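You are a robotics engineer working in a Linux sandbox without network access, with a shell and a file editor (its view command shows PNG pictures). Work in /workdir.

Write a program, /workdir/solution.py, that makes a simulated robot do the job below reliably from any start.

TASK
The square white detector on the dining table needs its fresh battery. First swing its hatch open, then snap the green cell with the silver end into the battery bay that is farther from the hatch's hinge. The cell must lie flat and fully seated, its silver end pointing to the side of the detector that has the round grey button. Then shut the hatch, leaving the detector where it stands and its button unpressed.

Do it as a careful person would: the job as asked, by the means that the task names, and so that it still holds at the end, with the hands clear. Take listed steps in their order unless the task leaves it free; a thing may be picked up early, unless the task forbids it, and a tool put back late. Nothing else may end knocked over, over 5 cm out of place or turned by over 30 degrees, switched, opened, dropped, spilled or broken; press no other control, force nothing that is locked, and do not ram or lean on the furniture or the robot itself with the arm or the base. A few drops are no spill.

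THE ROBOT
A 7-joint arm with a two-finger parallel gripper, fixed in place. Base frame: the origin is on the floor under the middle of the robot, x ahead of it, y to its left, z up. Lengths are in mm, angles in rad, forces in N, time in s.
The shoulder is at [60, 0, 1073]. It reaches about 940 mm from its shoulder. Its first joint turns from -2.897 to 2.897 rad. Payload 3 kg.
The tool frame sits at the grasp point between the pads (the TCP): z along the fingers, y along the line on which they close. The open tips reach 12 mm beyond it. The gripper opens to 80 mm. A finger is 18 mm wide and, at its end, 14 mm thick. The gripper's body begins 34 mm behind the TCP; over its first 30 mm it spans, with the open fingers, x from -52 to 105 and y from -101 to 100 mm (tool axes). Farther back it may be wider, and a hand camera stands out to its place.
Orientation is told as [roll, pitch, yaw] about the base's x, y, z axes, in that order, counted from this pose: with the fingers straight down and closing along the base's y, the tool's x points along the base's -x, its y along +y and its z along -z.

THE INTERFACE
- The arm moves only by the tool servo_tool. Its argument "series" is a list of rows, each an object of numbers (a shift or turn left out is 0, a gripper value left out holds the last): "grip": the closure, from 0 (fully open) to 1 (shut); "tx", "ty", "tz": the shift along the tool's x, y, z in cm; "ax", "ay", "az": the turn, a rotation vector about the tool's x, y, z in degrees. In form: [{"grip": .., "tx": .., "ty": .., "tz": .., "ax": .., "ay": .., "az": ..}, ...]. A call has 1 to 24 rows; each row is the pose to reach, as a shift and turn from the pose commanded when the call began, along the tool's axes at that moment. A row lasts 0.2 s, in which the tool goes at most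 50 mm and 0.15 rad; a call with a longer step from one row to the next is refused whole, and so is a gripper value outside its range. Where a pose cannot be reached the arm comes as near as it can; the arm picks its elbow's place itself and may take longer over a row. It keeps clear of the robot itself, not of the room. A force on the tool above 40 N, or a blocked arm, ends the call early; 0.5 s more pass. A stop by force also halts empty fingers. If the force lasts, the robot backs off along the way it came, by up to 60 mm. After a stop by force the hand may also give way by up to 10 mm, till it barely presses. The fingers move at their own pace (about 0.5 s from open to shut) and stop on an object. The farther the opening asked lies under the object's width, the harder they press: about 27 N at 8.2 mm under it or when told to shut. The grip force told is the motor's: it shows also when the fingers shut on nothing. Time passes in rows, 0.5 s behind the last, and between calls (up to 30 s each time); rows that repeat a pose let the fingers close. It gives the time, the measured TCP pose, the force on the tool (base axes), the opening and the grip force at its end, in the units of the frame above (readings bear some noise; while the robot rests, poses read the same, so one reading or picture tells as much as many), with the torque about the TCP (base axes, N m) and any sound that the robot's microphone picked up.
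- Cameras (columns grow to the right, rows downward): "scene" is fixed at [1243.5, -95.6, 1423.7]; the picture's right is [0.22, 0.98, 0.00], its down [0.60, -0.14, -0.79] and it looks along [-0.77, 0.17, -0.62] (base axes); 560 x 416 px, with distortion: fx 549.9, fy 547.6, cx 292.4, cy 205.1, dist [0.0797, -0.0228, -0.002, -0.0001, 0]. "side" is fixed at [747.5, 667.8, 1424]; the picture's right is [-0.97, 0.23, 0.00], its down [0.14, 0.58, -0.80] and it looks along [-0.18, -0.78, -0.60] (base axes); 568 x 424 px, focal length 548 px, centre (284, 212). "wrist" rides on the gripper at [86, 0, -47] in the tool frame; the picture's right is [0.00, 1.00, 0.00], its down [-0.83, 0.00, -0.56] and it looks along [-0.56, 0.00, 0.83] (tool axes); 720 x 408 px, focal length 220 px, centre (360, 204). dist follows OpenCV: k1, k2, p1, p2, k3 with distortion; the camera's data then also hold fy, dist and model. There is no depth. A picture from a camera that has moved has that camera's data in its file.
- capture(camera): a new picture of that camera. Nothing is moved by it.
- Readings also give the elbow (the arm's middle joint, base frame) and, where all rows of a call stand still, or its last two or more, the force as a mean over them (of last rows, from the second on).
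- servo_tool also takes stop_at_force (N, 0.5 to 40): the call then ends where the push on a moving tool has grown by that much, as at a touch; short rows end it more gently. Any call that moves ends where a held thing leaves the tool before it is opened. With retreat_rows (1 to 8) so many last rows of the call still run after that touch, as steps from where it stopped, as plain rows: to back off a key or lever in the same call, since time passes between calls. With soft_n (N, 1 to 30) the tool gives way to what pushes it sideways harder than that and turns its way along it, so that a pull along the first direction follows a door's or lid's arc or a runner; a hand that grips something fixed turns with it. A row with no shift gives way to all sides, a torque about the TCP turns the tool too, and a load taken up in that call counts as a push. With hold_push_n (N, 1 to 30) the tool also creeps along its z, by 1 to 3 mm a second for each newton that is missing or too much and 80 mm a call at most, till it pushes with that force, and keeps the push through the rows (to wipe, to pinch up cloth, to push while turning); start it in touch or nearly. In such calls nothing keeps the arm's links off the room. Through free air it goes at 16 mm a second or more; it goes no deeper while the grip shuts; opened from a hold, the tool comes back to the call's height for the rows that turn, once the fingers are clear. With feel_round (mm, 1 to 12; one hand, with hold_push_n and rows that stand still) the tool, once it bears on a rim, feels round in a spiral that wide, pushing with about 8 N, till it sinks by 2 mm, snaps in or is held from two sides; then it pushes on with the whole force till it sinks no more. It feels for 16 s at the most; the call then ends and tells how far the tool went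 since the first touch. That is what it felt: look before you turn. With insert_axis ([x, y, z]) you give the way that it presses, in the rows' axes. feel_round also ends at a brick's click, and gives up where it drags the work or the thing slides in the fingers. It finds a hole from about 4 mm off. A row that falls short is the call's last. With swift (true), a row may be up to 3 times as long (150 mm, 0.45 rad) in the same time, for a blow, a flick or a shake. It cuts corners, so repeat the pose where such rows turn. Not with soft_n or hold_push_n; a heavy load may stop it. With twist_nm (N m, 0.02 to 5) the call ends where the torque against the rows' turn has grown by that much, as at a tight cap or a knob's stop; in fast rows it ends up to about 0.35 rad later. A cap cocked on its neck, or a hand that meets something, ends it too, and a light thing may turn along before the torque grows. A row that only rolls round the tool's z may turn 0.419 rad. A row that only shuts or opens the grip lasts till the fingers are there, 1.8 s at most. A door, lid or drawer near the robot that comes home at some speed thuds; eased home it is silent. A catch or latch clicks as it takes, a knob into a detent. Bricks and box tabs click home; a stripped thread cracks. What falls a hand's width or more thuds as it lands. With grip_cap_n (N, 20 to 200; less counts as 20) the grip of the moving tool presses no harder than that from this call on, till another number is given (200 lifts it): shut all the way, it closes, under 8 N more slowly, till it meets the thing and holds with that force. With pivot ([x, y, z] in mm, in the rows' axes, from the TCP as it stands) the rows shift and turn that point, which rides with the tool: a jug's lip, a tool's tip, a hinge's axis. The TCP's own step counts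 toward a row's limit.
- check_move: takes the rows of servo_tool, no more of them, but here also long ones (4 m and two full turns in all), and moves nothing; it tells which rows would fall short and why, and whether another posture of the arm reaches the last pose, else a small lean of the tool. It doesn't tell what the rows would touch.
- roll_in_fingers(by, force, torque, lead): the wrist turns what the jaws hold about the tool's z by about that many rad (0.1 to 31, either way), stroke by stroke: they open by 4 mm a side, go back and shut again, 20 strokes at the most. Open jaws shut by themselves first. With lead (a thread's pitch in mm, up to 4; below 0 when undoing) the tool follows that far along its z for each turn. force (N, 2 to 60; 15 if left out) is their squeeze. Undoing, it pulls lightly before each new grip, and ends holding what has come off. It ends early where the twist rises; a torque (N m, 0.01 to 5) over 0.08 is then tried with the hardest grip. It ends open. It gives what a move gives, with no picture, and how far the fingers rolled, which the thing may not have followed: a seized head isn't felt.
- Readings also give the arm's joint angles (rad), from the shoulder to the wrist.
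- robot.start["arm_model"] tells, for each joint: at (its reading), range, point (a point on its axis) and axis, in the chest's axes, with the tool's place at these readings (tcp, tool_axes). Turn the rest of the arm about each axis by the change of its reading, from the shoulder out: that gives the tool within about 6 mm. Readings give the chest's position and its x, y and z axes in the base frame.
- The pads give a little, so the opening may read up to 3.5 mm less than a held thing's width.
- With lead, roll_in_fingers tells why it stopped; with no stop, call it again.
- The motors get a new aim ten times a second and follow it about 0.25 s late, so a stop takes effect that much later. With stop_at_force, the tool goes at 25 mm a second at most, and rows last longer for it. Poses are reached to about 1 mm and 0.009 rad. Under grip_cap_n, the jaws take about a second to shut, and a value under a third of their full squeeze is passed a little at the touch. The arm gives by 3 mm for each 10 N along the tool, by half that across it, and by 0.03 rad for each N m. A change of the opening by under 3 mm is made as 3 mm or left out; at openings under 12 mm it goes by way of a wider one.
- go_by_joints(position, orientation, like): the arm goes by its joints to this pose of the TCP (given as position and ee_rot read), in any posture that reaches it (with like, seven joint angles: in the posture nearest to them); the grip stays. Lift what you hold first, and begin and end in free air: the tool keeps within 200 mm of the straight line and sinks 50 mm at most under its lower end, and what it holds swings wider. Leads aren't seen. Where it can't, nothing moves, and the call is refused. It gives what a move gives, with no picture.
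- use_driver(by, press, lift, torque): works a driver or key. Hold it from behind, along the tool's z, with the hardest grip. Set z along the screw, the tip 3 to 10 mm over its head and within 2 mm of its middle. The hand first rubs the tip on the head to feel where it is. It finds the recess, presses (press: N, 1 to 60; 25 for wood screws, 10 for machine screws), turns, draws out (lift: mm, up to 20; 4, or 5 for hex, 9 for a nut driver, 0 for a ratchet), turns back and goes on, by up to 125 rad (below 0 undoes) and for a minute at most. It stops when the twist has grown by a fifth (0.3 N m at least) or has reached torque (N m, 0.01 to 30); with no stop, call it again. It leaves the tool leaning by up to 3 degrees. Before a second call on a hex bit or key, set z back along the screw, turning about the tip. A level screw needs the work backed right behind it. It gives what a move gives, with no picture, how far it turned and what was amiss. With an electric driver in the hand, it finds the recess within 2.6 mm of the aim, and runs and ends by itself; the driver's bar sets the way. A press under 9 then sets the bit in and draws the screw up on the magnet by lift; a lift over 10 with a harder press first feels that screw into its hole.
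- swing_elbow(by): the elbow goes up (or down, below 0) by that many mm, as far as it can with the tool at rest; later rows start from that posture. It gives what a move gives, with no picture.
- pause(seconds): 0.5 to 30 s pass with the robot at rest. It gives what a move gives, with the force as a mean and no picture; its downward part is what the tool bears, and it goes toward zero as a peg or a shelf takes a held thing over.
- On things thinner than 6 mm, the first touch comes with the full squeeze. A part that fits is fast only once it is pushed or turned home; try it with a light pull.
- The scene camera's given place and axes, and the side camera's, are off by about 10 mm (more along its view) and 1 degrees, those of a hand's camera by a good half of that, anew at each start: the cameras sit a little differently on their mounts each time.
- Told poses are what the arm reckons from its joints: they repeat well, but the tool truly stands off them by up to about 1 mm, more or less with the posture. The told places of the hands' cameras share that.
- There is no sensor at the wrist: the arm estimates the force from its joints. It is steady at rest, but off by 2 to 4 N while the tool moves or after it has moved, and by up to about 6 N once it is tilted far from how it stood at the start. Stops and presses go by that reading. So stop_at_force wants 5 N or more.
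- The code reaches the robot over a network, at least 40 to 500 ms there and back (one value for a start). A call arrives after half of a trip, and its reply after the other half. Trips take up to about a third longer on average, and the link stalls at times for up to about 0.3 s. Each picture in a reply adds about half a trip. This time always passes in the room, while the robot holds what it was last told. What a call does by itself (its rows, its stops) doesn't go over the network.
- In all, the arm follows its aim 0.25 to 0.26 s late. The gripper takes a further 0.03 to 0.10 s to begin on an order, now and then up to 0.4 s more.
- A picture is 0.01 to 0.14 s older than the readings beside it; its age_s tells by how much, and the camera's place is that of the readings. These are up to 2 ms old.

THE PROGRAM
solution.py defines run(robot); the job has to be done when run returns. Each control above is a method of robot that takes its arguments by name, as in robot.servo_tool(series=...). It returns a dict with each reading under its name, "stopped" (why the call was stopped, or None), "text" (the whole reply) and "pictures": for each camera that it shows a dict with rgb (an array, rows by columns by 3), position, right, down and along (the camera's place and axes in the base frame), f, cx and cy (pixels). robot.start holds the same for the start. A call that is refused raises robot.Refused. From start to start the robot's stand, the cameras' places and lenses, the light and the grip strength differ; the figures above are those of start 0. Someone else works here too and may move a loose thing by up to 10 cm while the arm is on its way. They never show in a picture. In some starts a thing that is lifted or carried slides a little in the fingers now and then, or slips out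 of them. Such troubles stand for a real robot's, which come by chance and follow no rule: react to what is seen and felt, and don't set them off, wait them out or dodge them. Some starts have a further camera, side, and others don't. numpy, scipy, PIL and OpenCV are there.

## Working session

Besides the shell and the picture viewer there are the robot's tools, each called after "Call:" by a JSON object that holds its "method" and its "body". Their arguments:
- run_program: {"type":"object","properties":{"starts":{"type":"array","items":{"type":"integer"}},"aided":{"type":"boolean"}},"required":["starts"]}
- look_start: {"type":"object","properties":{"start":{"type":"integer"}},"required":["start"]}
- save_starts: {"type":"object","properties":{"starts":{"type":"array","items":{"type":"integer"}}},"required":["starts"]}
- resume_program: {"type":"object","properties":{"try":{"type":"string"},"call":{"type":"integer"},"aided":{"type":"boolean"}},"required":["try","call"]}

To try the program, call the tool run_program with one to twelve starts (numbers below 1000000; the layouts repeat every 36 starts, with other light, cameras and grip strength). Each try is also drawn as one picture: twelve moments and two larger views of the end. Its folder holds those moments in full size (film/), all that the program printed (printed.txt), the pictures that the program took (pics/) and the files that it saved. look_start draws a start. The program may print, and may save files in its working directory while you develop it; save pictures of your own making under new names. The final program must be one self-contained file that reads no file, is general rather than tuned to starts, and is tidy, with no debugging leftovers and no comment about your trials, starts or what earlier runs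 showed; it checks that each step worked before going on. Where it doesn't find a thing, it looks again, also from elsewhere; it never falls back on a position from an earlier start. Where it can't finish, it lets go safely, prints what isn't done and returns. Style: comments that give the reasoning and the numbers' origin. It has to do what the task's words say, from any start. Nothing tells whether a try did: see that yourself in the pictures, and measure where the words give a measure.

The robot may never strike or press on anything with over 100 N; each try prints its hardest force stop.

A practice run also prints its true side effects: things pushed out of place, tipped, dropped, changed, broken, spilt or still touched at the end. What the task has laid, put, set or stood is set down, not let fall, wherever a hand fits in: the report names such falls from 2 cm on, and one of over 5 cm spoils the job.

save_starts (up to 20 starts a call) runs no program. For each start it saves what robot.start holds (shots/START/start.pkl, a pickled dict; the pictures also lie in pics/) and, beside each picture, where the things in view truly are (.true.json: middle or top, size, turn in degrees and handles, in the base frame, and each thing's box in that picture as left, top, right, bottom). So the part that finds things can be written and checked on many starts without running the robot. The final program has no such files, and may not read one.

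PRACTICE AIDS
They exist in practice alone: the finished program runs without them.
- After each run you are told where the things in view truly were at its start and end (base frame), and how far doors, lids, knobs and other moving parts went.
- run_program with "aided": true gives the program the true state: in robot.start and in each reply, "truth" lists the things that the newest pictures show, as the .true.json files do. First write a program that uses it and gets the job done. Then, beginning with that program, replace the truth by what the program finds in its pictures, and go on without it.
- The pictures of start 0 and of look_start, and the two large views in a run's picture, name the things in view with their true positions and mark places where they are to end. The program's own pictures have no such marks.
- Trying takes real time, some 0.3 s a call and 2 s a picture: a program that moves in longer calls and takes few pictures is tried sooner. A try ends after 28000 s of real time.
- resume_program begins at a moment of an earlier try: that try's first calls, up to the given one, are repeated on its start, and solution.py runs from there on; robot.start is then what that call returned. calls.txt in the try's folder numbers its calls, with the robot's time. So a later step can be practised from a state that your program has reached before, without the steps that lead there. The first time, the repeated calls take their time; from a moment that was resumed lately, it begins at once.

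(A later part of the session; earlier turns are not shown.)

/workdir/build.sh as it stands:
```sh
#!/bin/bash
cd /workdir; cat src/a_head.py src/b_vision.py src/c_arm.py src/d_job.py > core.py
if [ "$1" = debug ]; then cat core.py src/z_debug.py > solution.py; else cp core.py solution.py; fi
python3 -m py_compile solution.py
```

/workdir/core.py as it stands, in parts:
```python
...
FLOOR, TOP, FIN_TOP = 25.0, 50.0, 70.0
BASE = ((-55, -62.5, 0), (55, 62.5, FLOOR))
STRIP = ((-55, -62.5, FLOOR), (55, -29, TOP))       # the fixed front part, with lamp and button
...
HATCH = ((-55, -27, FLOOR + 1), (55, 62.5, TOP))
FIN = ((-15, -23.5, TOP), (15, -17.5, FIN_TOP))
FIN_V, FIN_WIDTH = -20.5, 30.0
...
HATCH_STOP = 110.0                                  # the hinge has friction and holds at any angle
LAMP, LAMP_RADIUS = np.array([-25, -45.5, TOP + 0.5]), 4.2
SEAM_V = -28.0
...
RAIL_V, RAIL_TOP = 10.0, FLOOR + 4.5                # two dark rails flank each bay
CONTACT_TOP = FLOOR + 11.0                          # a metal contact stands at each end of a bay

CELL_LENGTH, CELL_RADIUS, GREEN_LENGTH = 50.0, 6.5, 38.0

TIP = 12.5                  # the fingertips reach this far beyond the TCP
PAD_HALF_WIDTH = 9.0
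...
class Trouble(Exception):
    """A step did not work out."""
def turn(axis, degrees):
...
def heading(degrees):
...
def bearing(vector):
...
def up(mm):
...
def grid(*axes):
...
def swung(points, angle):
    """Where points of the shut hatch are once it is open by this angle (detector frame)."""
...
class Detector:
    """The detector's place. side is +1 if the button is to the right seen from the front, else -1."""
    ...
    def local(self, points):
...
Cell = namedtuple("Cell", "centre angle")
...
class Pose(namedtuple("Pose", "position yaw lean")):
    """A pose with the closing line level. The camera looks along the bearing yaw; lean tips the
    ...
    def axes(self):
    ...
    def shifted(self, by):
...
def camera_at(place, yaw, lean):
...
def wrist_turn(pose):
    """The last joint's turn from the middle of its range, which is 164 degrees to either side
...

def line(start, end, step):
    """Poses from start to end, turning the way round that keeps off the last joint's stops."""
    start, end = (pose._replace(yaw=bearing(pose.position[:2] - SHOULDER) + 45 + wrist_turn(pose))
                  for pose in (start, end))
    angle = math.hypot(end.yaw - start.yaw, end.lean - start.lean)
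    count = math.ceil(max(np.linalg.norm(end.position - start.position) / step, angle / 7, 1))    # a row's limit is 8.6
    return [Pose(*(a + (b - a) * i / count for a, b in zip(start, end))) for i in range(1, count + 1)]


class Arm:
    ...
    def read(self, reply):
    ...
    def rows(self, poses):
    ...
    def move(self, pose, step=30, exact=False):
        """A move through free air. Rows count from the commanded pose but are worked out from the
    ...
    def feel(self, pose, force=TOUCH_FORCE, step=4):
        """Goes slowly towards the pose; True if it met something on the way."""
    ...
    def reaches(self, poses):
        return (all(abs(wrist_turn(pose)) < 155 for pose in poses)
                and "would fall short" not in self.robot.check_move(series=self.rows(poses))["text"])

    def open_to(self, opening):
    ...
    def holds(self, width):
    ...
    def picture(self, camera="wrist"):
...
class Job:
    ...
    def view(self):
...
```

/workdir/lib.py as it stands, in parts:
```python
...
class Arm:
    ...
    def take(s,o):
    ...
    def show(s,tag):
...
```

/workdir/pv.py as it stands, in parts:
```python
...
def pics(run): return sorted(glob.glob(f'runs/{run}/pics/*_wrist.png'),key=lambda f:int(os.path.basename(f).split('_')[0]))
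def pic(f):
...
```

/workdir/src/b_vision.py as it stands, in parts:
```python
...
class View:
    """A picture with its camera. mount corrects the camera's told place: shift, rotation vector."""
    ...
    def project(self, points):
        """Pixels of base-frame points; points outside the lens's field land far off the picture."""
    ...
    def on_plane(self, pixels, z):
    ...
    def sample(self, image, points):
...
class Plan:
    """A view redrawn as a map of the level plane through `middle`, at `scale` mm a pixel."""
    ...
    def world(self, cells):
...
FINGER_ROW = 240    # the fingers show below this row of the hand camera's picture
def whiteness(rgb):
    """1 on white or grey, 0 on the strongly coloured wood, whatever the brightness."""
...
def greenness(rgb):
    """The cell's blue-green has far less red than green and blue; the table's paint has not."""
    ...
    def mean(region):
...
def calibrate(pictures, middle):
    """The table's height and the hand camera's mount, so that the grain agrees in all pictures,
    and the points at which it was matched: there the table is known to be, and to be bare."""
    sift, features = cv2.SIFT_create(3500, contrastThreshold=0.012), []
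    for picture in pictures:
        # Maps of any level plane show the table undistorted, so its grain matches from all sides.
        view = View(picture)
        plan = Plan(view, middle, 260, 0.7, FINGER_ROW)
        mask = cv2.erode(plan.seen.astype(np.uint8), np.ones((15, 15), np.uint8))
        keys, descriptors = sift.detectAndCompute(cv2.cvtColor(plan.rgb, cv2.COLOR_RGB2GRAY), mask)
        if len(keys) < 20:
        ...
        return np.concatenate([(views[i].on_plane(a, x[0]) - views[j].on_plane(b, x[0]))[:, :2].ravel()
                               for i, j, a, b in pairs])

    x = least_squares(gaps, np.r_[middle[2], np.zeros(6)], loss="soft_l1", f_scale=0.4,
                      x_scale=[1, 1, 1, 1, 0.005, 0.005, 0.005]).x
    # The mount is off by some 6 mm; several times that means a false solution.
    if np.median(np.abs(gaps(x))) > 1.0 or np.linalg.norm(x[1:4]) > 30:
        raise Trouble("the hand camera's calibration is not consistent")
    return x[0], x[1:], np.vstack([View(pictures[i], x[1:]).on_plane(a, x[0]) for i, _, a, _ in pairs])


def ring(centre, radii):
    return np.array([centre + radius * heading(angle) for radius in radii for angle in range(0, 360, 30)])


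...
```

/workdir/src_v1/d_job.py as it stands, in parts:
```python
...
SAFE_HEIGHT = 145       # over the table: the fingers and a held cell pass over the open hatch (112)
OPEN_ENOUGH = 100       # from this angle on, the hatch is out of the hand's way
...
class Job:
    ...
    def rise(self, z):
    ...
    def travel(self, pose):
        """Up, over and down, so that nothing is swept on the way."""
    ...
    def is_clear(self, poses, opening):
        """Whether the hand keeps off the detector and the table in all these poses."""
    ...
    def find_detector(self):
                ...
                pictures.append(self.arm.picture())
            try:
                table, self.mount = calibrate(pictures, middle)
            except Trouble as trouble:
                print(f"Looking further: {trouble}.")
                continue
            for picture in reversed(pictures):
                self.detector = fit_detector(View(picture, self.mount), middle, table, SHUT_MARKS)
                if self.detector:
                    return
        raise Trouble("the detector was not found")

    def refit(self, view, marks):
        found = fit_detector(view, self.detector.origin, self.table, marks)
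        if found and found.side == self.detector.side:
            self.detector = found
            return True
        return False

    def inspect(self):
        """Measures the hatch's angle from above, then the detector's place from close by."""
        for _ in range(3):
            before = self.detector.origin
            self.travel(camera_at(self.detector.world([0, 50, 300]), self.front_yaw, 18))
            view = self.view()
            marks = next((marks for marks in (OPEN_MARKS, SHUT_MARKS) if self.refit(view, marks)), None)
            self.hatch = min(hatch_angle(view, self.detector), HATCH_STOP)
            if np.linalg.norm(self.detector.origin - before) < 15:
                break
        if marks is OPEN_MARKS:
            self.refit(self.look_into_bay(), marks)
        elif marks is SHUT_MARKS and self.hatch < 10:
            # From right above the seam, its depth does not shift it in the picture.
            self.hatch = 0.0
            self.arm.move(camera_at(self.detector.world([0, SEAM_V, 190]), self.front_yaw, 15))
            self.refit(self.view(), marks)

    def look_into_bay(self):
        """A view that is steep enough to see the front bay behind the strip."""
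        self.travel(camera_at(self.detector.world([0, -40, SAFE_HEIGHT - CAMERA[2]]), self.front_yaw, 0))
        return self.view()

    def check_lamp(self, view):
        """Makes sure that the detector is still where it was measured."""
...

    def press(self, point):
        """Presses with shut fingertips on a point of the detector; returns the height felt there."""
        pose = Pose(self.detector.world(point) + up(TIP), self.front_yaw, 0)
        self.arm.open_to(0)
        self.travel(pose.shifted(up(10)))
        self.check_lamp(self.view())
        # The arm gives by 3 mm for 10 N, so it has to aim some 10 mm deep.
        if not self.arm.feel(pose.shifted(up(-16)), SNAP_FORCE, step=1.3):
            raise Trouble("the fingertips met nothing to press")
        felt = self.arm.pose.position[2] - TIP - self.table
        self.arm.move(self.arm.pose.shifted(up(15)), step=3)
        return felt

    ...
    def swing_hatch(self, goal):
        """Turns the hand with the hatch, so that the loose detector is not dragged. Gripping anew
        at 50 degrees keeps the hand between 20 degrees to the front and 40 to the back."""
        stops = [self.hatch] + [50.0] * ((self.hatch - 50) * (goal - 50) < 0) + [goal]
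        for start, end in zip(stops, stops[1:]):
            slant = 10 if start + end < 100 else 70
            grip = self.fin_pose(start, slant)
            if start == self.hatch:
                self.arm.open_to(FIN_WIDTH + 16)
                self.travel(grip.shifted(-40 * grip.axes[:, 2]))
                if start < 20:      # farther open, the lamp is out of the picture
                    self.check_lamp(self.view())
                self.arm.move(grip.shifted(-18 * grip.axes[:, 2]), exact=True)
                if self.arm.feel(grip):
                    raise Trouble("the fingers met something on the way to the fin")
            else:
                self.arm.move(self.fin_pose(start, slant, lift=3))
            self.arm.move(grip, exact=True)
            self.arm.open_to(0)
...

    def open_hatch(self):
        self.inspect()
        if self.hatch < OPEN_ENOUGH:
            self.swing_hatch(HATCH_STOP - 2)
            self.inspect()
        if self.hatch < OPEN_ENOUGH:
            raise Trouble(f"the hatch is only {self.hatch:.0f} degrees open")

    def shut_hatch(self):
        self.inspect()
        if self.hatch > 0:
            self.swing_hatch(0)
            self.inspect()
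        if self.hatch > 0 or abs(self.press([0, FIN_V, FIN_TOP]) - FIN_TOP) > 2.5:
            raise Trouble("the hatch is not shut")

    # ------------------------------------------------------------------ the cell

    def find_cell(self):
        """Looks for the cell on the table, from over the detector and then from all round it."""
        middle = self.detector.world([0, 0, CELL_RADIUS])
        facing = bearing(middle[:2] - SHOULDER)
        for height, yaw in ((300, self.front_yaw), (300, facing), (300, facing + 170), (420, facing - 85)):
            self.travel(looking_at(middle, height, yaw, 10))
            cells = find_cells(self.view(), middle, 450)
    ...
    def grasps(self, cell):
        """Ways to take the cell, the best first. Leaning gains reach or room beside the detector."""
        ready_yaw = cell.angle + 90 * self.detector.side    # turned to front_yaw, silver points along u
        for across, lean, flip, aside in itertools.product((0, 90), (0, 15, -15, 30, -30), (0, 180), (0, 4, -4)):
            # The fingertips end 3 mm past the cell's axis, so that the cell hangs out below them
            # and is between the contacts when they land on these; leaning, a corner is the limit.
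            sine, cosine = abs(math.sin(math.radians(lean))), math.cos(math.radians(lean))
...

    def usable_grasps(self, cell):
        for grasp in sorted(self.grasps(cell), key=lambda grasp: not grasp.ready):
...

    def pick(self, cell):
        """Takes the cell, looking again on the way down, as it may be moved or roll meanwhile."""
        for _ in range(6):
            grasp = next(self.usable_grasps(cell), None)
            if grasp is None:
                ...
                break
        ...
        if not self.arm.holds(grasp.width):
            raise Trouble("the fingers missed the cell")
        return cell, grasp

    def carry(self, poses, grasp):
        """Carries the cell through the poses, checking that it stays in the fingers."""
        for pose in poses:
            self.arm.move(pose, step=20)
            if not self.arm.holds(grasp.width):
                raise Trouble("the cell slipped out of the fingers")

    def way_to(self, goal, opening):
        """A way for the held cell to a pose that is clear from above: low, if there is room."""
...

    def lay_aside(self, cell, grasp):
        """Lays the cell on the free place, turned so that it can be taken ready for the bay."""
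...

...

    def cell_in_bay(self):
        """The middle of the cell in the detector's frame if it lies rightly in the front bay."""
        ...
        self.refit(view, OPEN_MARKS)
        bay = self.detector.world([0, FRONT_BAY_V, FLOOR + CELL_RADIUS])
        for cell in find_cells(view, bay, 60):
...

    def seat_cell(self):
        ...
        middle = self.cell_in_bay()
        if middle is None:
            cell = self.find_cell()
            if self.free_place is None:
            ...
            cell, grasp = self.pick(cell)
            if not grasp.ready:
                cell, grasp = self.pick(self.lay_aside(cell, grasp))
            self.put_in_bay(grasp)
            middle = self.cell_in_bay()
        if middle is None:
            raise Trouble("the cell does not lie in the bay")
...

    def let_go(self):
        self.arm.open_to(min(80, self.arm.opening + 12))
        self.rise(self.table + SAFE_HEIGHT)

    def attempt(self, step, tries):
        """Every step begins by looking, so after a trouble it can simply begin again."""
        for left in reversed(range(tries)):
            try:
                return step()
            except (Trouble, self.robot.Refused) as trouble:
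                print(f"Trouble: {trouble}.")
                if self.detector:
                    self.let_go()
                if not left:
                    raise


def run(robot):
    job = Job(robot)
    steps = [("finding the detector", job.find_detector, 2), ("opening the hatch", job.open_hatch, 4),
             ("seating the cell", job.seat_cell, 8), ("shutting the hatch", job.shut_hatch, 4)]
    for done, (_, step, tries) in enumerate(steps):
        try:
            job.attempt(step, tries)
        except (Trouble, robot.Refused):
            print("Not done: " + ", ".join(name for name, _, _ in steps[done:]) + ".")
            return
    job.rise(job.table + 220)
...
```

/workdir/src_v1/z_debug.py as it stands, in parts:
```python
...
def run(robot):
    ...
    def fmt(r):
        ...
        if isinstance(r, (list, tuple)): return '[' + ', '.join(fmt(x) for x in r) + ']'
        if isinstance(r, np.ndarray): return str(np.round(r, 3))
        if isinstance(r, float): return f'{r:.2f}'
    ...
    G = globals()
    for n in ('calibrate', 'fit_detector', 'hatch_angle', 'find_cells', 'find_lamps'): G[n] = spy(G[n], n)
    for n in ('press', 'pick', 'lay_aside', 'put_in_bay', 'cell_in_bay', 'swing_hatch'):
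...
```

View /workdir/v/s.png

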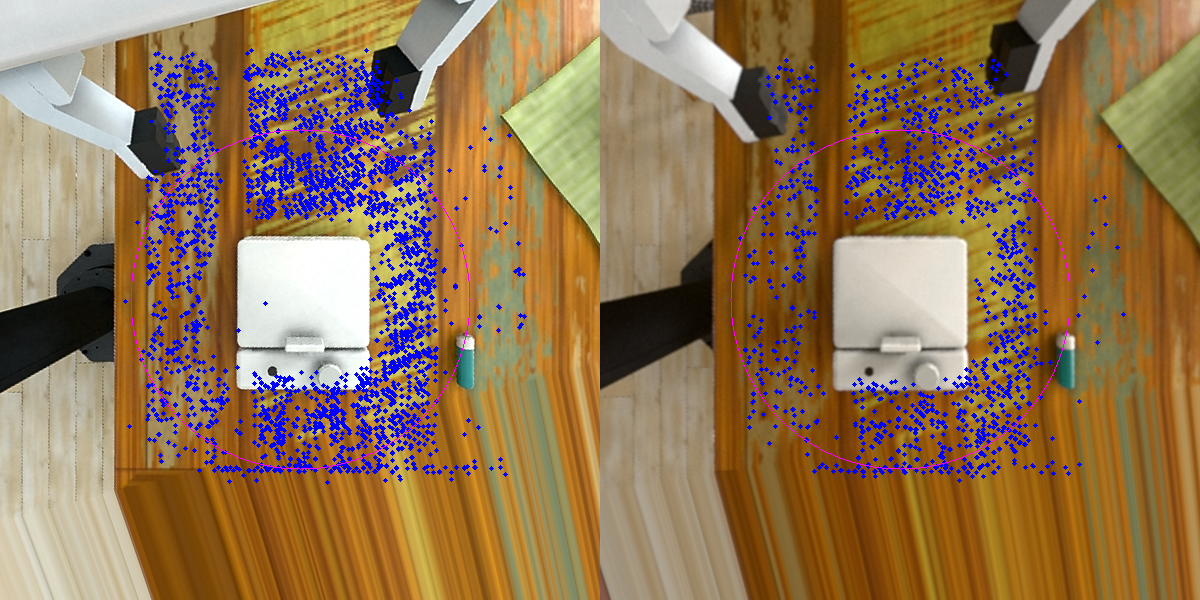

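```bash
cd /workdir && python3 - <<'E'
p='src/b_vision.py'; s=open(p).read()
s=s.replace('''    and the points at which it was matched: there the table is known to be, and to be bare."""''','''    and the outline of the points at which it was matched: so far the table is known to reach."""''')
s=s.replace('''    return x[0], x[1:], np.vstack([View(pictures[i], x[1:]).on_plane(a, x[0]) for i, _, a, _ in pairs])
''','''    matched = np.vstack([View(pictures[i], x[1:]).on_plane(a, x[0]) for i, _, a, _ in pairs])
    return x[0], x[1:], cv2.convexHull(np.float32(matched[:, :2]))
''')
a=s.index('def ring('); 
s=s[:a]+'''def ring(centre, radius):
    return np.array([centre + radius * heading(angle) for angle in range(0, 360, 30)])


def stripe(half_length, v, w, half_width):
    """A dark line along u as a mark. Its middle counts most, so that a fit centres on it."""
    def lines(offsets):
        return np.array([grid(np.linspace(-half_length, half_length, 25), [v + offset], [w]) for offset in offsets])
    return lines(half_width * np.array([-1.2, -0.6, -0.3, 0, 0.3, 0.6, 1.2])), lines([-4.5, 4.5])


# Dark marks on the white case, each as (rows of points on it, rows of points beside it).
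LAMP_MARK = (np.array([ring(LAMP, k * LAMP_RADIUS) for k in (0.45, 0.85)]), np.array([ring(LAMP, 1.3 * LAMP_RADIUS)]))
SHUT_MARKS = [LAMP_MARK, stripe(48, SEAM_V, TOP - 2, 1.0)]
OPEN_MARKS = [LAMP_MARK] + [stripe(24, bay + offset, (FLOOR + RAIL_TOP) / 2, 1.5)
                            for bay in (FRONT_BAY_V, REAR_BAY_V) for offset in (-RAIL_V, RAIL_V)]


def find_lamps(view, near, reach):
    """The middles of lamp-sized dark spots on white within reach of `near`, at its height."""
    plan = Plan(view, near, reach, reach / 250)
    shade, white = plan.rgb.astype(np.float32).mean(-1), whiteness(view.rgb)
    around = cv2.morphologyEx(shade, cv2.MORPH_CLOSE, np.ones([int(7 / plan.scale) * 2 + 1] * 2, np.uint8))
    _, _, stats, centres = cv2.connectedComponentsWithStats(((shade < 0.55 * around) & plan.seen).astype(np.uint8))
    return [plan.world(centre) for (_, _, width, height, area), centre in zip(stats, centres)
            if 0.5 < area * plan.scale ** 2 / (math.pi * LAMP_RADIUS ** 2) < 1.8
            and max(width, height) * plan.scale < 13
            and view.sample(white, ring(plan.world(centre), 2 * LAMP_RADIUS)).mean() > 0.7]


def fit_detector(view, near, table, marks, sides=(1, -1)):
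    """The detector's place from the given marks, the lamp first, or None if they do not show."""
    grey = cv2.GaussianBlur(view.rgb.astype(np.float32).mean(-1), (0, 0), 0.6)

    def contrasts(detector):
        # A line is compared with its darker side, so that the case's edge cannot pass for one.
        return np.array([1 - view.sample(grey, detector.world(dark)).mean()
                         / (view.sample(grey, detector.world(light)).min(0).mean() + 1) for dark, light in marks])

    def merit(detector):
        # The lamp fixes the place and counts as much as all lines, which fix the direction.
        lamp, *lines = contrasts(detector)
        return lamp + np.mean(lines)

    guesses = []
    for lamp in find_lamps(view, [near[0], near[1], table + LAMP[2]], 170):
        for side, yaw in itertools.product(sides, np.arange(-180, 180, 1.5)):
            x, y, _ = lamp - Detector(0, 0, 0, yaw, side).world(LAMP)
            guesses.append(Detector(x, y, table, yaw, side))
    if not guesses:
        return None
    best = max(guesses, key=merit)
    start = np.array([*best.origin[:2], best.yaw])
    x, y, yaw = minimize(lambda p: -merit(Detector(p[0], p[1], table, p[2], best.side)), start, method="Nelder-Mead",
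                         options=dict(initial_simplex=start + np.eye(4, 3), xatol=0.02, fatol=1e-4)).x
    best = Detector(x, y, table, yaw, best.side)
    lamp, *lines = contrasts(best)
    return best if lamp > 0.35 and np.median(lines) > 0.12 else None


def covers(view, detector, guesses):
    """For each (hatch angle, shift), the white less the coloured pixels in the model's outline."""
    vote = 2 * whiteness(view.rgb)[:FINGER_ROW] - 1
    scores = []
    for hatch, shift in guesses:
        mask = np.zeros(vote.shape, np.uint8)
        for box, angle in ((BASE, 0), (STRIP, 0), (HATCH, hatch), (FIN, hatch)):
            pixels = view.project(detector.world(swung(grid(*zip(*box)), angle) + shift))
            cv2.fillConvexPoly(mask, cv2.convexHull(np.int32(pixels * 16)), 1, shift=4)
        scores.append(vote[mask > 0].sum())
    return np.array(scores)


def hatch_angle(view, detector):
    angles = np.arange(0, HATCH_STOP + 8)
    return float(angles[covers(view, detector, [(angle, 0) for angle in angles]).argmax()])


def has_moved(view, detector, hatch):
    """Whether the outline clearly fits better somewhere else."""
    shifts = [np.zeros(3)] + [far * heading(angle) for far in (12, 36) for angle in range(0, 360, 45)]
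    here, *elsewhere = covers(view, detector, [(hatch, shift) for shift in shifts])
    return max(elsewhere) > 1.1 * here or here < 0


def green_patches(view, near, reach):
    """(middle, axis) of each patch like the cell's green part within reach of `near`, taking the
    axis to lie at that height; the nearest first."""
    plan = Plan(view, near, reach, max(0.3, reach / 500))
    green = (greenness(plan.rgb) > 0.2) & plan.seen
    patches = []
    for outline in cv2.findContours(green.astype(np.uint8), cv2.RETR_EXTERNAL, cv2.CHAIN_APPROX_NONE)[0]:
        if not 250 < cv2.contourArea(outline) * plan.scale ** 2 < 1100:     # 38 by 13 mm, wider from aslant
            continue
        patch = np.zeros(green.shape, np.uint8)
        cv2.drawContours(patch, [outline], 0, 1, -1)
        points = plan.world(np.argwhere(patch)[:, ::-1])
        spread, directions = np.linalg.eigh(np.cov(points[:, :2].T))
        width, length = np.sqrt(12 * spread)        # the sides of a rectangle with this spread
        if 9 < width < 23 and 29 < length < 52:
            patches.append((points.mean(0), np.r_[directions[:, 1], 0]))
    return sorted(patches, key=lambda patch: np.linalg.norm(patch[0] - near))


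def find_cells(view, near, reach):
    """The cells on the table: green patches with silver at one end and wood at the other."""
    white, beyond = whiteness(view.rgb), GREEN_LENGTH / 2 + np.arange(3.0, 10.0)
    cells = []
    for middle, axis in green_patches(view, near, reach):
        ahead, behind = (view.sample(white, middle + np.outer(sign * beyond, axis)).mean() for sign in (1, -1))
        if abs(ahead - behind) > 0.3:
            axis = axis * np.sign(ahead - behind)
            cells.append(Cell(middle + axis * GREEN_OFFSET, bearing(axis)))
    return cells


'''
open(p,'w').write(s)

p='src/a_head.py'; s=open(p).read()
s=s.replace('''CELL_LENGTH, CELL_RADIUS, GREEN_LENGTH = 50.0, 6.5, 38.0
''','''CELL_LENGTH, CELL_RADIUS, GREEN_LENGTH = 50.0, 6.5, 38.0
GREEN_OFFSET = (CELL_LENGTH - GREEN_LENGTH) / 2     # from the green part's middle to the cell's
''')
open(p,'w').write(s)

p='src/c_arm.py'; s=open(p).read()
s=s.replace('''def line(start, end, step):
    """Poses from start to end, turning the way round that keeps off the last joint's stops."""''','''def line(start, end, step, turn_step=7):
    """Poses from start to end, turning the way round that keeps off the last joint's stops.
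    A row may turn by 8.6 degrees at the most."""''')
s=s.replace("angle / 7, 1))    # a row's limit is 8.6","angle / turn_step, 1))")
s=s.replace('''        return (all(abs(wrist_turn(pose)) < 155 for pose in poses)
                and "would fall short" not in self.robot.check_move(series=self.rows(poses))["text"])''','''        """Whether the arm can go through these poses, the way that `move` would take."""
        way = [pose for start, end in zip([self.pose] + poses, poses) for pose in line(start, end, math.inf, 90)]
        return (all(abs(wrist_turn(pose)) < 155 for pose in poses)
                and "would fall short" not in self.robot.check_move(series=self.rows(way))["text"])''')
open(p,'w').write(s)
E
./build.sh debug; cat > t3.py <<'E'
import sys,time,numpy as np,cv2
from core import *
from pv import pics,pic
for run,mid,n in (('009_start0',[670,207,750],22),('009_start2',[620,157,750],24)):
    F=pics(run); P=[pic(f) for f in F[1:7]]
    tb,m,hull=calibrate(P,np.array(mid,float)); det=None; hatch=0
    for i in range(2,n):
        v=View(pic(F[i]),m); t=time.process_time()
        r=[fit_detector(v,mid,tb,M) for M in (OPEN_MARKS,SHUT_MARKS)]
        f=lambda d: d and f'{d.world([0,FRONT_BAY_V,FLOOR])[:2].round(1)} {d.yaw:.2f} {d.side}'
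        if i in (6,7,8,10,11): det=r[0] or r[1]
        if i==10: hatch=110
        s=''
        if det and i>6:
            shifts=[np.zeros(3)]+[far*heading(a) for far in (12,36) for a in range(0,360,45)]
            c=covers(v,det,[(hatch,x) for x in shifts]); s=f'cover {c[0]:.0f} best other {c[1:].max()/c[0]:.2f}'
            mv=[has_moved(v,Detector(*(det.origin+d*heading(a)),det.yaw,1),hatch) for d in (15,30,100) for a in (0,90,180,270)]
            s+=' '+''.join('x' if q else '.' for q in mv)
            g=green_patches(v,det.world([0,FRONT_BAY_V,FLOOR+6.5]),60)
            s+=' '+str([(det.local(a).round(1),round(bearing(b),1)) for a,b in g])
        print(run,i,f(r[0]),'|',f(r[1]),s,f'{time.process_time()-t:.1f}s')
E
python3 t3.py
```

```text
009_start0 2 None | [670.2 197.8] -0.38 1  0.5s
009_start0 3 None | [670.3 197.8] -0.51 1  0.5s
009_start0 4 None | [670.2 197.8] -0.47 1  0.5s
009_start0 5 None | [670.4 197.4] -0.59 1  0.5s
009_start0 6 None | [670.4 197.7] -0.49 1  0.4s
009_start0 7 None | [670.1 197.4] -0.52 1 cover 11902 best other 0.85 xxxxxxxxxxxx [] 0.9s
009_start0 8 None | [670.1 197.9] -0.42 1 cover 25581 best other 0.89 xxxxxxxxxxxx [] 1.4s
009_start0 9 None | [670.4 197.7] -0.32 1 cover 19715 best other 0.91 xxxxxxxxxxxx [] 1.1s
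009_start0 10 [670.5 196.7] -0.72 1 | None cover 17225 best other 0.86 xxxxxxxxxxxx [] 1.1s
009_start0 11 [670.9 195.9] -1.47 1 | None cover 31207 best other 0.97 xxx.xxx.xxxx [] 1.2s
009_start0 12 [670.6 196.4] -1.05 1 | None cover 16904 best other 0.88 xxxxxxxxxxxx [] 0.9s
009_start0 13 [671.  195.8] -1.87 1 | None cover 30511 best other 0.96 xxx.xxx.xxxx [] 0.9s
009_start0 14 [671.  195.9] -1.38 1 | None cover 30437 best other 0.96 xxx.xxx.xxxx [] 0.9s
009_start0 15 [670.9 196.2] -1.17 1 | None cover 13294 best other 0.93 xxxxxxxxxxxx [] 0.9s
009_start0 16 None | None cover 0 best other nan ........x... [] 1.5s
009_start0 17 [669.6 196.6] -0.25 1 | [665.4 200.1] 6.53 1 cover 25431 best other 0.95 xx.xxxxxxxxx [] 0.9s
009_start0 18 [671.5 195.6] -2.06 1 | None cover 23878 best other 0.88 xxxxxxxxxxxx [] 0.9s
009_start0 19 [671.4 196.2] -1.34 1 | None cover 26720 best other 0.95 xxx.xxx.xxxx [(array([-5.5, -8. , 31.5]), 176.1)] 0.9s
009_start0 20 [671.5 195.8] -2.05 1 | None cover 15522 best other 0.86 xxxxxxxxxxxx [(array([-6.1, -8.7, 31.5]), 176.2)] 0.9s
009_start0 21 [670.9 196.3] -1.20 1 | None cover 27255 best other 0.96 xxx.xxx.xxxx [(array([-5.7, -8. , 31.5]), 175.4)] 1.8s
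009_start2 2 None | [619.7 147.4] 0.15 1  0.5s
009_start2 3 None | [619.4 147.2] 0.15 1  0.8s
009_start2 4 None | [619.8 147. ] 0.03 1  0.5s
009_start2 5 None | [620.1 147. ] -0.24 1  0.5s
009_start2 6 None | [619.9 147.4] 0.06 1  0.5s
009_start2 7 None | [620.  146.9] -0.06 1 cover 12690 best other 0.85 xxxxxxxxxxxx [] 0.9s
009_start2 8 None | [619.1 147.7] 0.53 1 cover 25031 best other 0.87 xxxxxxxxxxxx [] 0.9s
009_start2 9 None | [619.  148.1] 0.43 1 cover 17285 best other 0.95 xxxxxxxxxxxx [] 1.2s
009_start2 10 [619.4 144.2] -0.86 1 | None cover 18081 best other 0.87 xxxxxxxxxxxx [] 1.2s
009_start2 11 [619.5 144. ] -1.37 1 | None cover 28799 best other 0.86 xxxxxxxxxxxx [] 0.9s
009_start2 12 [619.7 144.3] -1.08 1 | None cover 17897 best other 0.88 xxxxxxxxxxxx [] 1.2s
009_start2 13 [619.6 144.2] -1.45 1 | None cover 27706 best other 0.85 xxxxxxxxxxxx [] 0.9s
009_start2 14 [619.1 144.1] -1.07 1 | None cover 29627 best other 0.87 xxx.xxxxxxxx [] 0.9s
009_start2 15 [619.5 144.3] -1.23 1 | None cover 12952 best other 0.92 xxxxxxxxxxxx [] 1.2s
009_start2 16 None | None cover 0 best other nan ........x... [] 0.6s
009_start2 17 None | None cover 0 best other nan ........x... [] 0.6s
009_start2 18 None | None cover 18922 best other 1.01 xxxxxxxxxxxx [] 0.9s
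009_start2 19 [619.3 144.3] -0.57 1 | None cover 17916 best other 0.88 xxxxxxxxxxxx [] 0.9s
009_start2 20 [619.  144.2] -1.03 1 | None cover 28103 best other 0.85 xxxxxxxxxxxx [] 0.9s
009_start2 21 [619.2 144.2] -1.13 1 | None cover 29526 best other 0.88 xxx.xxxxxxxx [] 0.9s
009_start2 22 [619.5 144.2] -1.26 1 | None cover 13030 best other 0.92 xxxxxxxxxxxx [] 1.2s
009_start2 23 None | None cover 0 best other nan ........x... [] 0.6s/workdir/t3.py:16: RuntimeWarning: invalid value encountered in scalar divide
  c=covers(v,det,[(hatch,x) for x in shifts]); s=f'cover {c[0]:.0f} best other {c[1:].max()/c[0]:.2f}'
```

```bash
cd /workdir && grep -n "check_lamp\|free_place\|calibrate(" src/*.py | cut -c1-140; grep -n "^def " src/b_vision.py; diff -q src src_v1
```

```text
src/b_vision.py:94:def calibrate(pictures, middle):
src/d_job.py:15:        self.mount = self.detector = self.free_place = None
src/d_job.py:81:                table, self.mount = calibrate(pictures, middle)
src/d_job.py:121:    def check_lamp(self, view):
src/d_job.py:132:        self.check_lamp(self.view())
src/d_job.py:158:                    self.check_lamp(self.view())
src/d_job.py:273:            pose = Pose(self.free_place + turn([0, 0, 1], spin) @ (grasp.pose.position - cell.centre),
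src/d_job.py:276:                    and any(new.ready for new in itertools.islice(self.usable_grasps(Cell(self.free_place, angle)), 1))):
src/d_job.py:280:                return Cell(self.free_place, angle)
src/d_job.py:290:        self.check_lamp(self.view())
src/d_job.py:293:        self.check_lamp(self.view())
src/d_job.py:315:            if self.free_place is None:
src/d_job.py:317:                self.free_place = self.detector.origin + 150 * away + up(CELL_RADIUS)
56:def whiteness(rgb):
63:def greenness(rgb):
69:def white_boxes(view, table, last_row=math.inf):
94:def calibrate(pictures, middle):
135:def ring(centre, radius):
139:def stripe(half_length, v, w, half_width):
153:def find_lamps(view, near, reach):
165:def fit_detector(view, near, table, marks, sides=(1, -1)):
195:def covers(view, detector, guesses):
208:def hatch_angle(view, detector):
213:def has_moved(view, detector, hatch):
220:def green_patches(view, near, reach):
239:def find_cells(view, near, reach):
Files src/a_head.py and src_v1/a_head.py differ
Files src/b_vision.py and src_v1/b_vision.py differ
Files src/c_arm.py and src_v1/c_arm.py differ
```

```bash
cd /workdir && python3 - <<'E'
p='src/d_job.py'; s=open(p).read()
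def rep(a,b):
    global s
    assert s.count(a)==1,(s.count(a),a)
    s=s.replace(a,b)
def between(a,b,new):
    global s
    i=s.index(a); j=s.index(b,i); s=s[:i]+new+s[j:]

rep('''        self.mount = self.detector = self.free_place = None
        self.hatch = 0.0
''','''        self.mount = self.table_outline = self.detector = None
        self.hatch = 0.0
        self.trail = []     # while the cell is held: the poses since it was taken
''')
rep("table, self.mount = calibrate(pictures, middle)","table, self.mount, self.table_outline = calibrate(pictures, middle)")
rep('''                if self.detector:
                    return
''','''                if self.detector:
                    return self.inspect()
''')
between("    def refit(self","    def look_into_bay",'''    def refit(self, view, marks):
        found = fit_detector(view, self.detector.origin, self.table, marks, [self.detector.side])
        self.detector = found or self.detector
        return found is not None

    def inspect(self):
        """Measures the hatch's angle from above, then the detector's place from close by."""
        # From over the hinge the hatch's angle shows best; from the front, a displaced detector.
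        for v in (50, -60, 50):
            before = self.detector.origin
            self.travel(camera_at(self.detector.world([0, v, 300]), self.front_yaw, 18))
            view = self.view()
            marks = next((marks for marks in (OPEN_MARKS, SHUT_MARKS) if self.refit(view, marks)), None)
            self.hatch = min(hatch_angle(view, self.detector), HATCH_STOP)
            if v > 0 and marks and np.linalg.norm(self.detector.origin - before) < 15:
                break
        self.check_place(view)
        if marks is OPEN_MARKS:
            self.refit(self.look_into_bay(), marks)
        elif marks is SHUT_MARKS and self.hatch < 10:
            # From right above the seam, its depth does not shift it in the picture.
            self.hatch = 0.0
            self.arm.move(camera_at(self.detector.world([0, SEAM_V, 190]), self.front_yaw, 15))
            self.refit(self.view(), marks)

''')
between("    def check_lamp","    def press",'''    def check_place(self, view):
        if has_moved(view, self.detector, self.hatch):
            raise Trouble("the detector is not where it was")

''')
s=s.replace("self.check_lamp(","self.check_place(")
rep("# farther open, the lamp is out of the picture","# farther open, the hand's camera looks past it")
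between("    def open_hatch","    # ------------------------------------------------------------------ the cell",'''    def open_hatch(self):
        if self.hatch < OPEN_ENOUGH:
            self.swing_hatch(HATCH_STOP - 2)
            self.inspect()
        if self.hatch < OPEN_ENOUGH:
            raise Trouble(f"the hatch is only {self.hatch:.0f} degrees open")

    def shut_hatch(self):
        if self.hatch > 0:
            self.swing_hatch(0)
            self.inspect()
        if self.hatch > 0 or abs(self.press([0, FIN_V, FIN_TOP]) - FIN_TOP) > 2.5:
            raise Trouble("the hatch is not shut")

''')
rep("itertools.product((0, 90), (0, 15, -15, 30, -30), (0, 180), (0, 4, -4))","itertools.product((0, 90), (0, 15, -15, 30, -30, 40), (0, 180), (0, 4, -4))")
rep('''            raise Trouble("the fingers missed the cell")
        return cell, grasp
''','''            raise Trouble("the fingers missed the cell")
        self.trail = [grasp.pose]
        return cell, grasp
''')
rep('''            self.arm.move(pose, step=20)
            if not self.arm.holds(grasp.width):''','''            self.arm.move(pose, step=20)
            self.trail.append(pose)
            if not self.arm.holds(grasp.width):''')
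between("    def lay_aside","    def cell_in_bay",'''    def set_down(self, pose, opening):
        """Lowers the cell from just above this pose until it bears on something, and lets go."""
        self.arm.feel(pose.shifted(up(-4)), step=1.5)
        self.arm.open_to(opening)
        self.trail = []

    def free_places(self, near):
        """Places for the cell round the detector and well within the table, the nearest first."""
        places = [self.detector.origin + far * heading(angle) + up(CELL_RADIUS)
                  for far in (135, 170) for angle in range(0, 360, 20)]
        return sorted((place for place in places if cv2.pointPolygonTest(self.table_outline, place[:2], True) > 45),
                      key=lambda place: np.linalg.norm(place - near))

    def lay_aside(self, cell, grasp):
        """Lays the cell down, so placed and turned that it can be taken ready for the bay."""
        for place, angle in itertools.product(self.free_places(cell.centre), (90, 45, 0, 135, -45, 180, -90, -135)):
            laid = Cell(place, self.detector.yaw + angle)
            spin = laid.angle - cell.angle
            pose = Pose(place + turn([0, 0, 1], spin) @ (grasp.pose.position - cell.centre),
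                        grasp.pose.yaw + spin, grasp.pose.lean)
            # The upright grasp is to be free, so that the others are left in case the cell rolls.
            if self.is_usable(grasp._replace(pose=pose)) and self.is_usable(next(self.grasps(laid))):
                self.carry(self.way_to(pose.shifted(up(12)), grasp.opening), grasp)
                self.set_down(pose, grasp.opening)
                return laid
        raise Trouble("there is no room to turn the cell")

    def put_in_bay(self, grasp):
        """Brings the cell in along the bay's axis, lands the fingertips on the contacts, lets go."""
        landed = Pose(self.detector.world([0, FRONT_BAY_V, CONTACT_TOP + TIP]), self.front_yaw, 0)
        over = landed.shifted(up(12))
        side = math.copysign(1, self.detector.local(self.arm.pose.position)[0])
        entry = over.shifted(side * 115 * self.detector.axes[:, 0])
        self.carry(self.way_to(entry, CELL_LENGTH), grasp)
        self.check_place(self.view())
        self.carry([over], grasp)
        self.arm.move(over, exact=True)
        self.check_place(self.view())
        self.set_down(landed, CELL_LENGTH + 9)
        self.arm.move(over.shifted(up(10)), step=8)

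''')
between("    def usable_grasps","    def pick",'''    def is_usable(self, grasp):
        way = [grasp.pose.shifted(up(height)) for height in (SAFE_HEIGHT, 90, 60, 40, 20, 10, 0)]
        return self.is_clear(way, grasp.opening) and self.arm.reaches([way[0], way[-1]])

''')
rep("grasp = next(self.usable_grasps(cell), None)","grasp = next(filter(self.is_usable, sorted(self.grasps(cell), key=lambda grasp: not grasp.ready)), None)")
between("        bay = self.detector.world([0, FRONT_BAY_V, FLOOR + CELL_RADIUS])","        if middle is None:\n            raise",'''        bay = np.array([0, FRONT_BAY_V, FLOOR + CELL_RADIUS])
        for green, axis in green_patches(view, self.detector.world(bay), 60):
            # Silver hardly shows on white, but with it towards the button the green lies off the
            # other way. The bay leaves 2 mm of play to all sides, which is also 5 degrees of turn.
            middle = self.detector.local(green) + [GREEN_OFFSET, 0, 0]
            if np.linalg.norm(middle - bay) < 4.5 and abs(axis @ self.detector.axes[:, 1]) < math.sin(math.radians(8)):
                return middle
        return None

    def seat_cell(self):
        self.open_hatch()
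        middle = self.cell_in_bay()
        if middle is None:
            cell, grasp = self.pick(self.find_cell())
            while not grasp.ready:
                cell, grasp = self.pick(self.lay_aside(cell, grasp))
            self.put_in_bay(grasp)
            middle = self.cell_in_bay()
''')
between("    def let_go","def run(robot)",'''    def let_go(self):
        """Frees the hand. A cell that is still held first goes back to where it was taken."""
        if self.trail and self.arm.opening > CELL_RADIUS:
            taken = self.trail[0]
            for pose in self.trail[:0:-1] + [taken.shifted(up(12))]:
                self.arm.move(pose, step=20)
            self.set_down(taken, self.arm.opening + 12)
        else:
            self.arm.open_to(min(80, self.arm.opening + 12))
        self.trail = []
        self.rise(self.table + SAFE_HEIGHT)

    def attempt(self, step, tries):
        """After a trouble, the hand is freed, the detector is measured anew and the step begun again."""
        for count in range(tries):
            try:
                if count and self.detector:
                    self.inspect()
                return step()
            except (Trouble, self.robot.Refused) as trouble:
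                print(f"Trouble: {trouble}.")
                if self.detector:
                    self.let_go()
        raise Trouble("too many tries")


''')
s=s.replace("            while not grasp.ready:\n","            if not grasp.ready:\n")
s=s.replace('''                cell, grasp = self.pick(self.lay_aside(cell, grasp))
            self.put_in_bay(grasp)''','''                cell, grasp = self.pick(self.lay_aside(cell, grasp))
            if not grasp.ready:
                raise Trouble("the cell did not stay as it was laid")
            self.put_in_bay(grasp)''')
open(p,'w').write(s)
p='src/z_debug.py'; s=open(p).read()
s=s.replace("('calibrate', 'fit_detector', 'hatch_angle', 'find_cells', 'find_lamps')","('calibrate', 'fit_detector', 'hatch_angle', 'find_cells', 'has_moved')")
s=s.replace("        if isinstance(r, np.ndarray): return str(np.round(r, 3))","        if isinstance(r, np.ndarray): return str(np.round(r, 3).tolist()) if r.size < 10 else '..'")
open(p,'w').write(s)
E
./build.sh debug && python3 -c "
import cv2,numpy as np
h=cv2.convexHull(np.float32([[0,0],[100,0],[100,100],[0,100]])); print(cv2.pointPolygonTest(h,np.array([30.,40.,1])[:2],True), cv2.__version__)"
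```

```text
30.0 4.12.0
```

Call:
{"method": "run_program", "body": {"starts": [0,2,3,4], "aided": true}}

```text
start 0: the program ran to its end; ended at 243 s after 153 calls; force stops 0; side effects: none; picture: runs/010_start0/film.png
truly, at the start (base frame, mm): detector hatch middle [670.0, 222.0, 814.0], turned to -0.0 degrees (shut 0.0, open 110.0); rechargeable cell middle [830.0, 150.0, 777.0], turned 90.0 degrees; detector front bay top [670.0, 198.0, 795.0], turned 0.0 degrees
truly, at the end (base frame, mm): detector hatch middle [677.0, 221.0, 814.0], turned to -0.0 degrees (shut 0.0, open 110.0); rechargeable cell middle [677.0, 197.0, 802.0], turned -1.0 degrees; detector front bay top [676.0, 197.0, 795.0], turned -2.0 degrees; detector test button middle [695.0, 160.0, 827.0], slid to -0.0 (shut 0.0, open 4.0); carbon monoxide detector middle [677.0, 206.0, 795.0], turned -2.0 degrees
truly, parts that move: detector hatch turns from 0 (shut) to 110 (open) degrees: -0 at the start, -0 to 110 on the way, -0 at the end; detector test button slides from 0 (shut) to 4 (open) mm: -0 at the start, -0 to -0 on the way, -0 at the end
Trouble: the fingertips met nothing to press.
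Trouble: the fingertips met nothing to press.
Trouble: the fingertips met nothing to press.
Trouble: the fingertips met nothing to press.
Not done: shutting the hatch.

start 2: the program ran to its end; ended at 247 s after 153 calls; force stops 0; side effects: none; picture: runs/010_start2/film.png
truly, at the start (base frame, mm): detector hatch middle [620.0, 172.0, 814.0], turned to -0.0 degrees (shut 0.0, open 110.0); rechargeable cell middle [780.0, 100.0, 777.0], turned 90.0 degrees; detector front bay top [620.0, 148.0, 795.0], turned 0.0 degrees; detector test button middle [640.0, 112.0, 827.0], slid to -0.0 (shut 0.0, open 4.0); carbon monoxide detector middle [620.0, 157.0, 795.0], turned 0.0 degrees
truly, at the end (base frame, mm): detector hatch middle [624.0, 169.0, 814.0], turned to -0.0 degrees (shut 0.0, open 110.0); rechargeable cell middle [624.0, 144.0, 802.0], turned 0.0 degrees; detector front bay top [624.0, 145.0, 795.0], turned 1.0 degrees; detector test button middle [645.0, 109.0, 827.0], slid to -0.0 (shut 0.0, open 4.0); carbon monoxide detector middle [624.0, 155.0, 795.0], turned 1.0 degrees
truly, parts that move: detector hatch turns from 0 (shut) to 110 (open) degrees: -0 at the start, -0 to 110 on the way, -0 at the end; detector test button slides from 0 (shut) to 4 (open) mm: -0 at the start, -0 to -0 on the way, -0 at the end
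Trouble: the hatch is not shut.
Trouble: the fingertips met nothing to press.
Trouble: the fingertips met nothing to press.
Trouble: the fingertips met nothing to press.
Not done: shutting the hatch.

start 3: the program ran to its end; ended at 276 s after 151 calls; force stops 0; side effects: none; picture: runs/010_start3/film.png
truly, at the start (base frame, mm): detector hatch middle [620.0, 223.0, 814.0], turned to -0.0 degrees (shut 0.0, open 110.0); rechargeable cell middle [780.0, 150.0, 777.0], turned 90.0 degrees; detector front bay top [620.0, 198.0, 795.0], turned 0.0 degrees; detector test button middle [640.0, 162.0, 827.0], slid to -0.0 (shut 0.0, open 4.0); carbon monoxide detector middle [620.0, 208.0, 795.0], turned 0.0 degrees
truly, at the end (base frame, mm): detector hatch middle [623.0, 221.0, 814.0], turned to -0.0 degrees (shut 0.0, open 110.0); rechargeable cell middle [624.0, 196.0, 802.0], turned -1.0 degrees; detector front bay top [623.0, 197.0, 795.0], turned 1.0 degrees; detector test button middle [643.0, 161.0, 827.0], slid to -0.0 (shut 0.0, open 4.0); carbon monoxide detector middle [623.0, 206.0, 795.0], turned 1.0 degrees
truly, parts that move: detector hatch turns from 0 (shut) to 110 (open) degrees: -0 at the start, -0 to 110 on the way, -0 at the end; detector test button slides from 0 (shut) to 4 (open) mm: -0 at the start, -0 to -0 on the way, -0 at the end
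Trouble: the fingertips met nothing to press.
Trouble: the fingertips met nothing to press.
Trouble: the hatch is not shut.
Trouble: the fingertips met nothing to press.
Not done: shutting the hatch.

start 4: the program ran to its end; ended at 275 s after 175 calls; force stops 0; side effects: none; picture: runs/010_start4/film.png
truly, at the start (base frame, mm): detector hatch middle [670.0, 223.0, 814.0], turned to -0.0 degrees (shut 0.0, open 110.0); rechargeable cell middle [830.0, 150.0, 777.0], turned 90.0 degrees; detector front bay top [670.0, 198.0, 795.0], turned 0.0 degrees
truly, at the end (base frame, mm): detector hatch middle [675.0, 221.0, 814.0], turned to -0.0 degrees (shut 0.0, open 110.0); rechargeable cell middle [675.0, 195.0, 802.0], turned -2.0 degrees; detector front bay top [674.0, 196.0, 795.0], turned -2.0 degrees; detector test button middle [692.0, 160.0, 827.0], slid to -0.0 (shut 0.0, open 4.0); carbon monoxide detector middle [674.0, 206.0, 795.0], turned -2.0 degrees
truly, parts that move: detector hatch turns from 0 (shut) to 110 (open) degrees: -0 at the start, -0 to 110 on the way, -0 at the end; detector test button slides from 0 (shut) to 4 (open) mm: -0 at the start, -0 to -0 on the way, -0 at the end
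Trouble: a move was stopped: stopped in row 4: the held thing left the tool; the commanded pose is now the measured one.
Trouble: the fingertips met nothing to press.
Trouble: the fingertips met nothing to press.
Trouble: the fingertips met nothing to press.
Trouble: the fingertips met nothing to press.
Not done: shutting the hatch.
```

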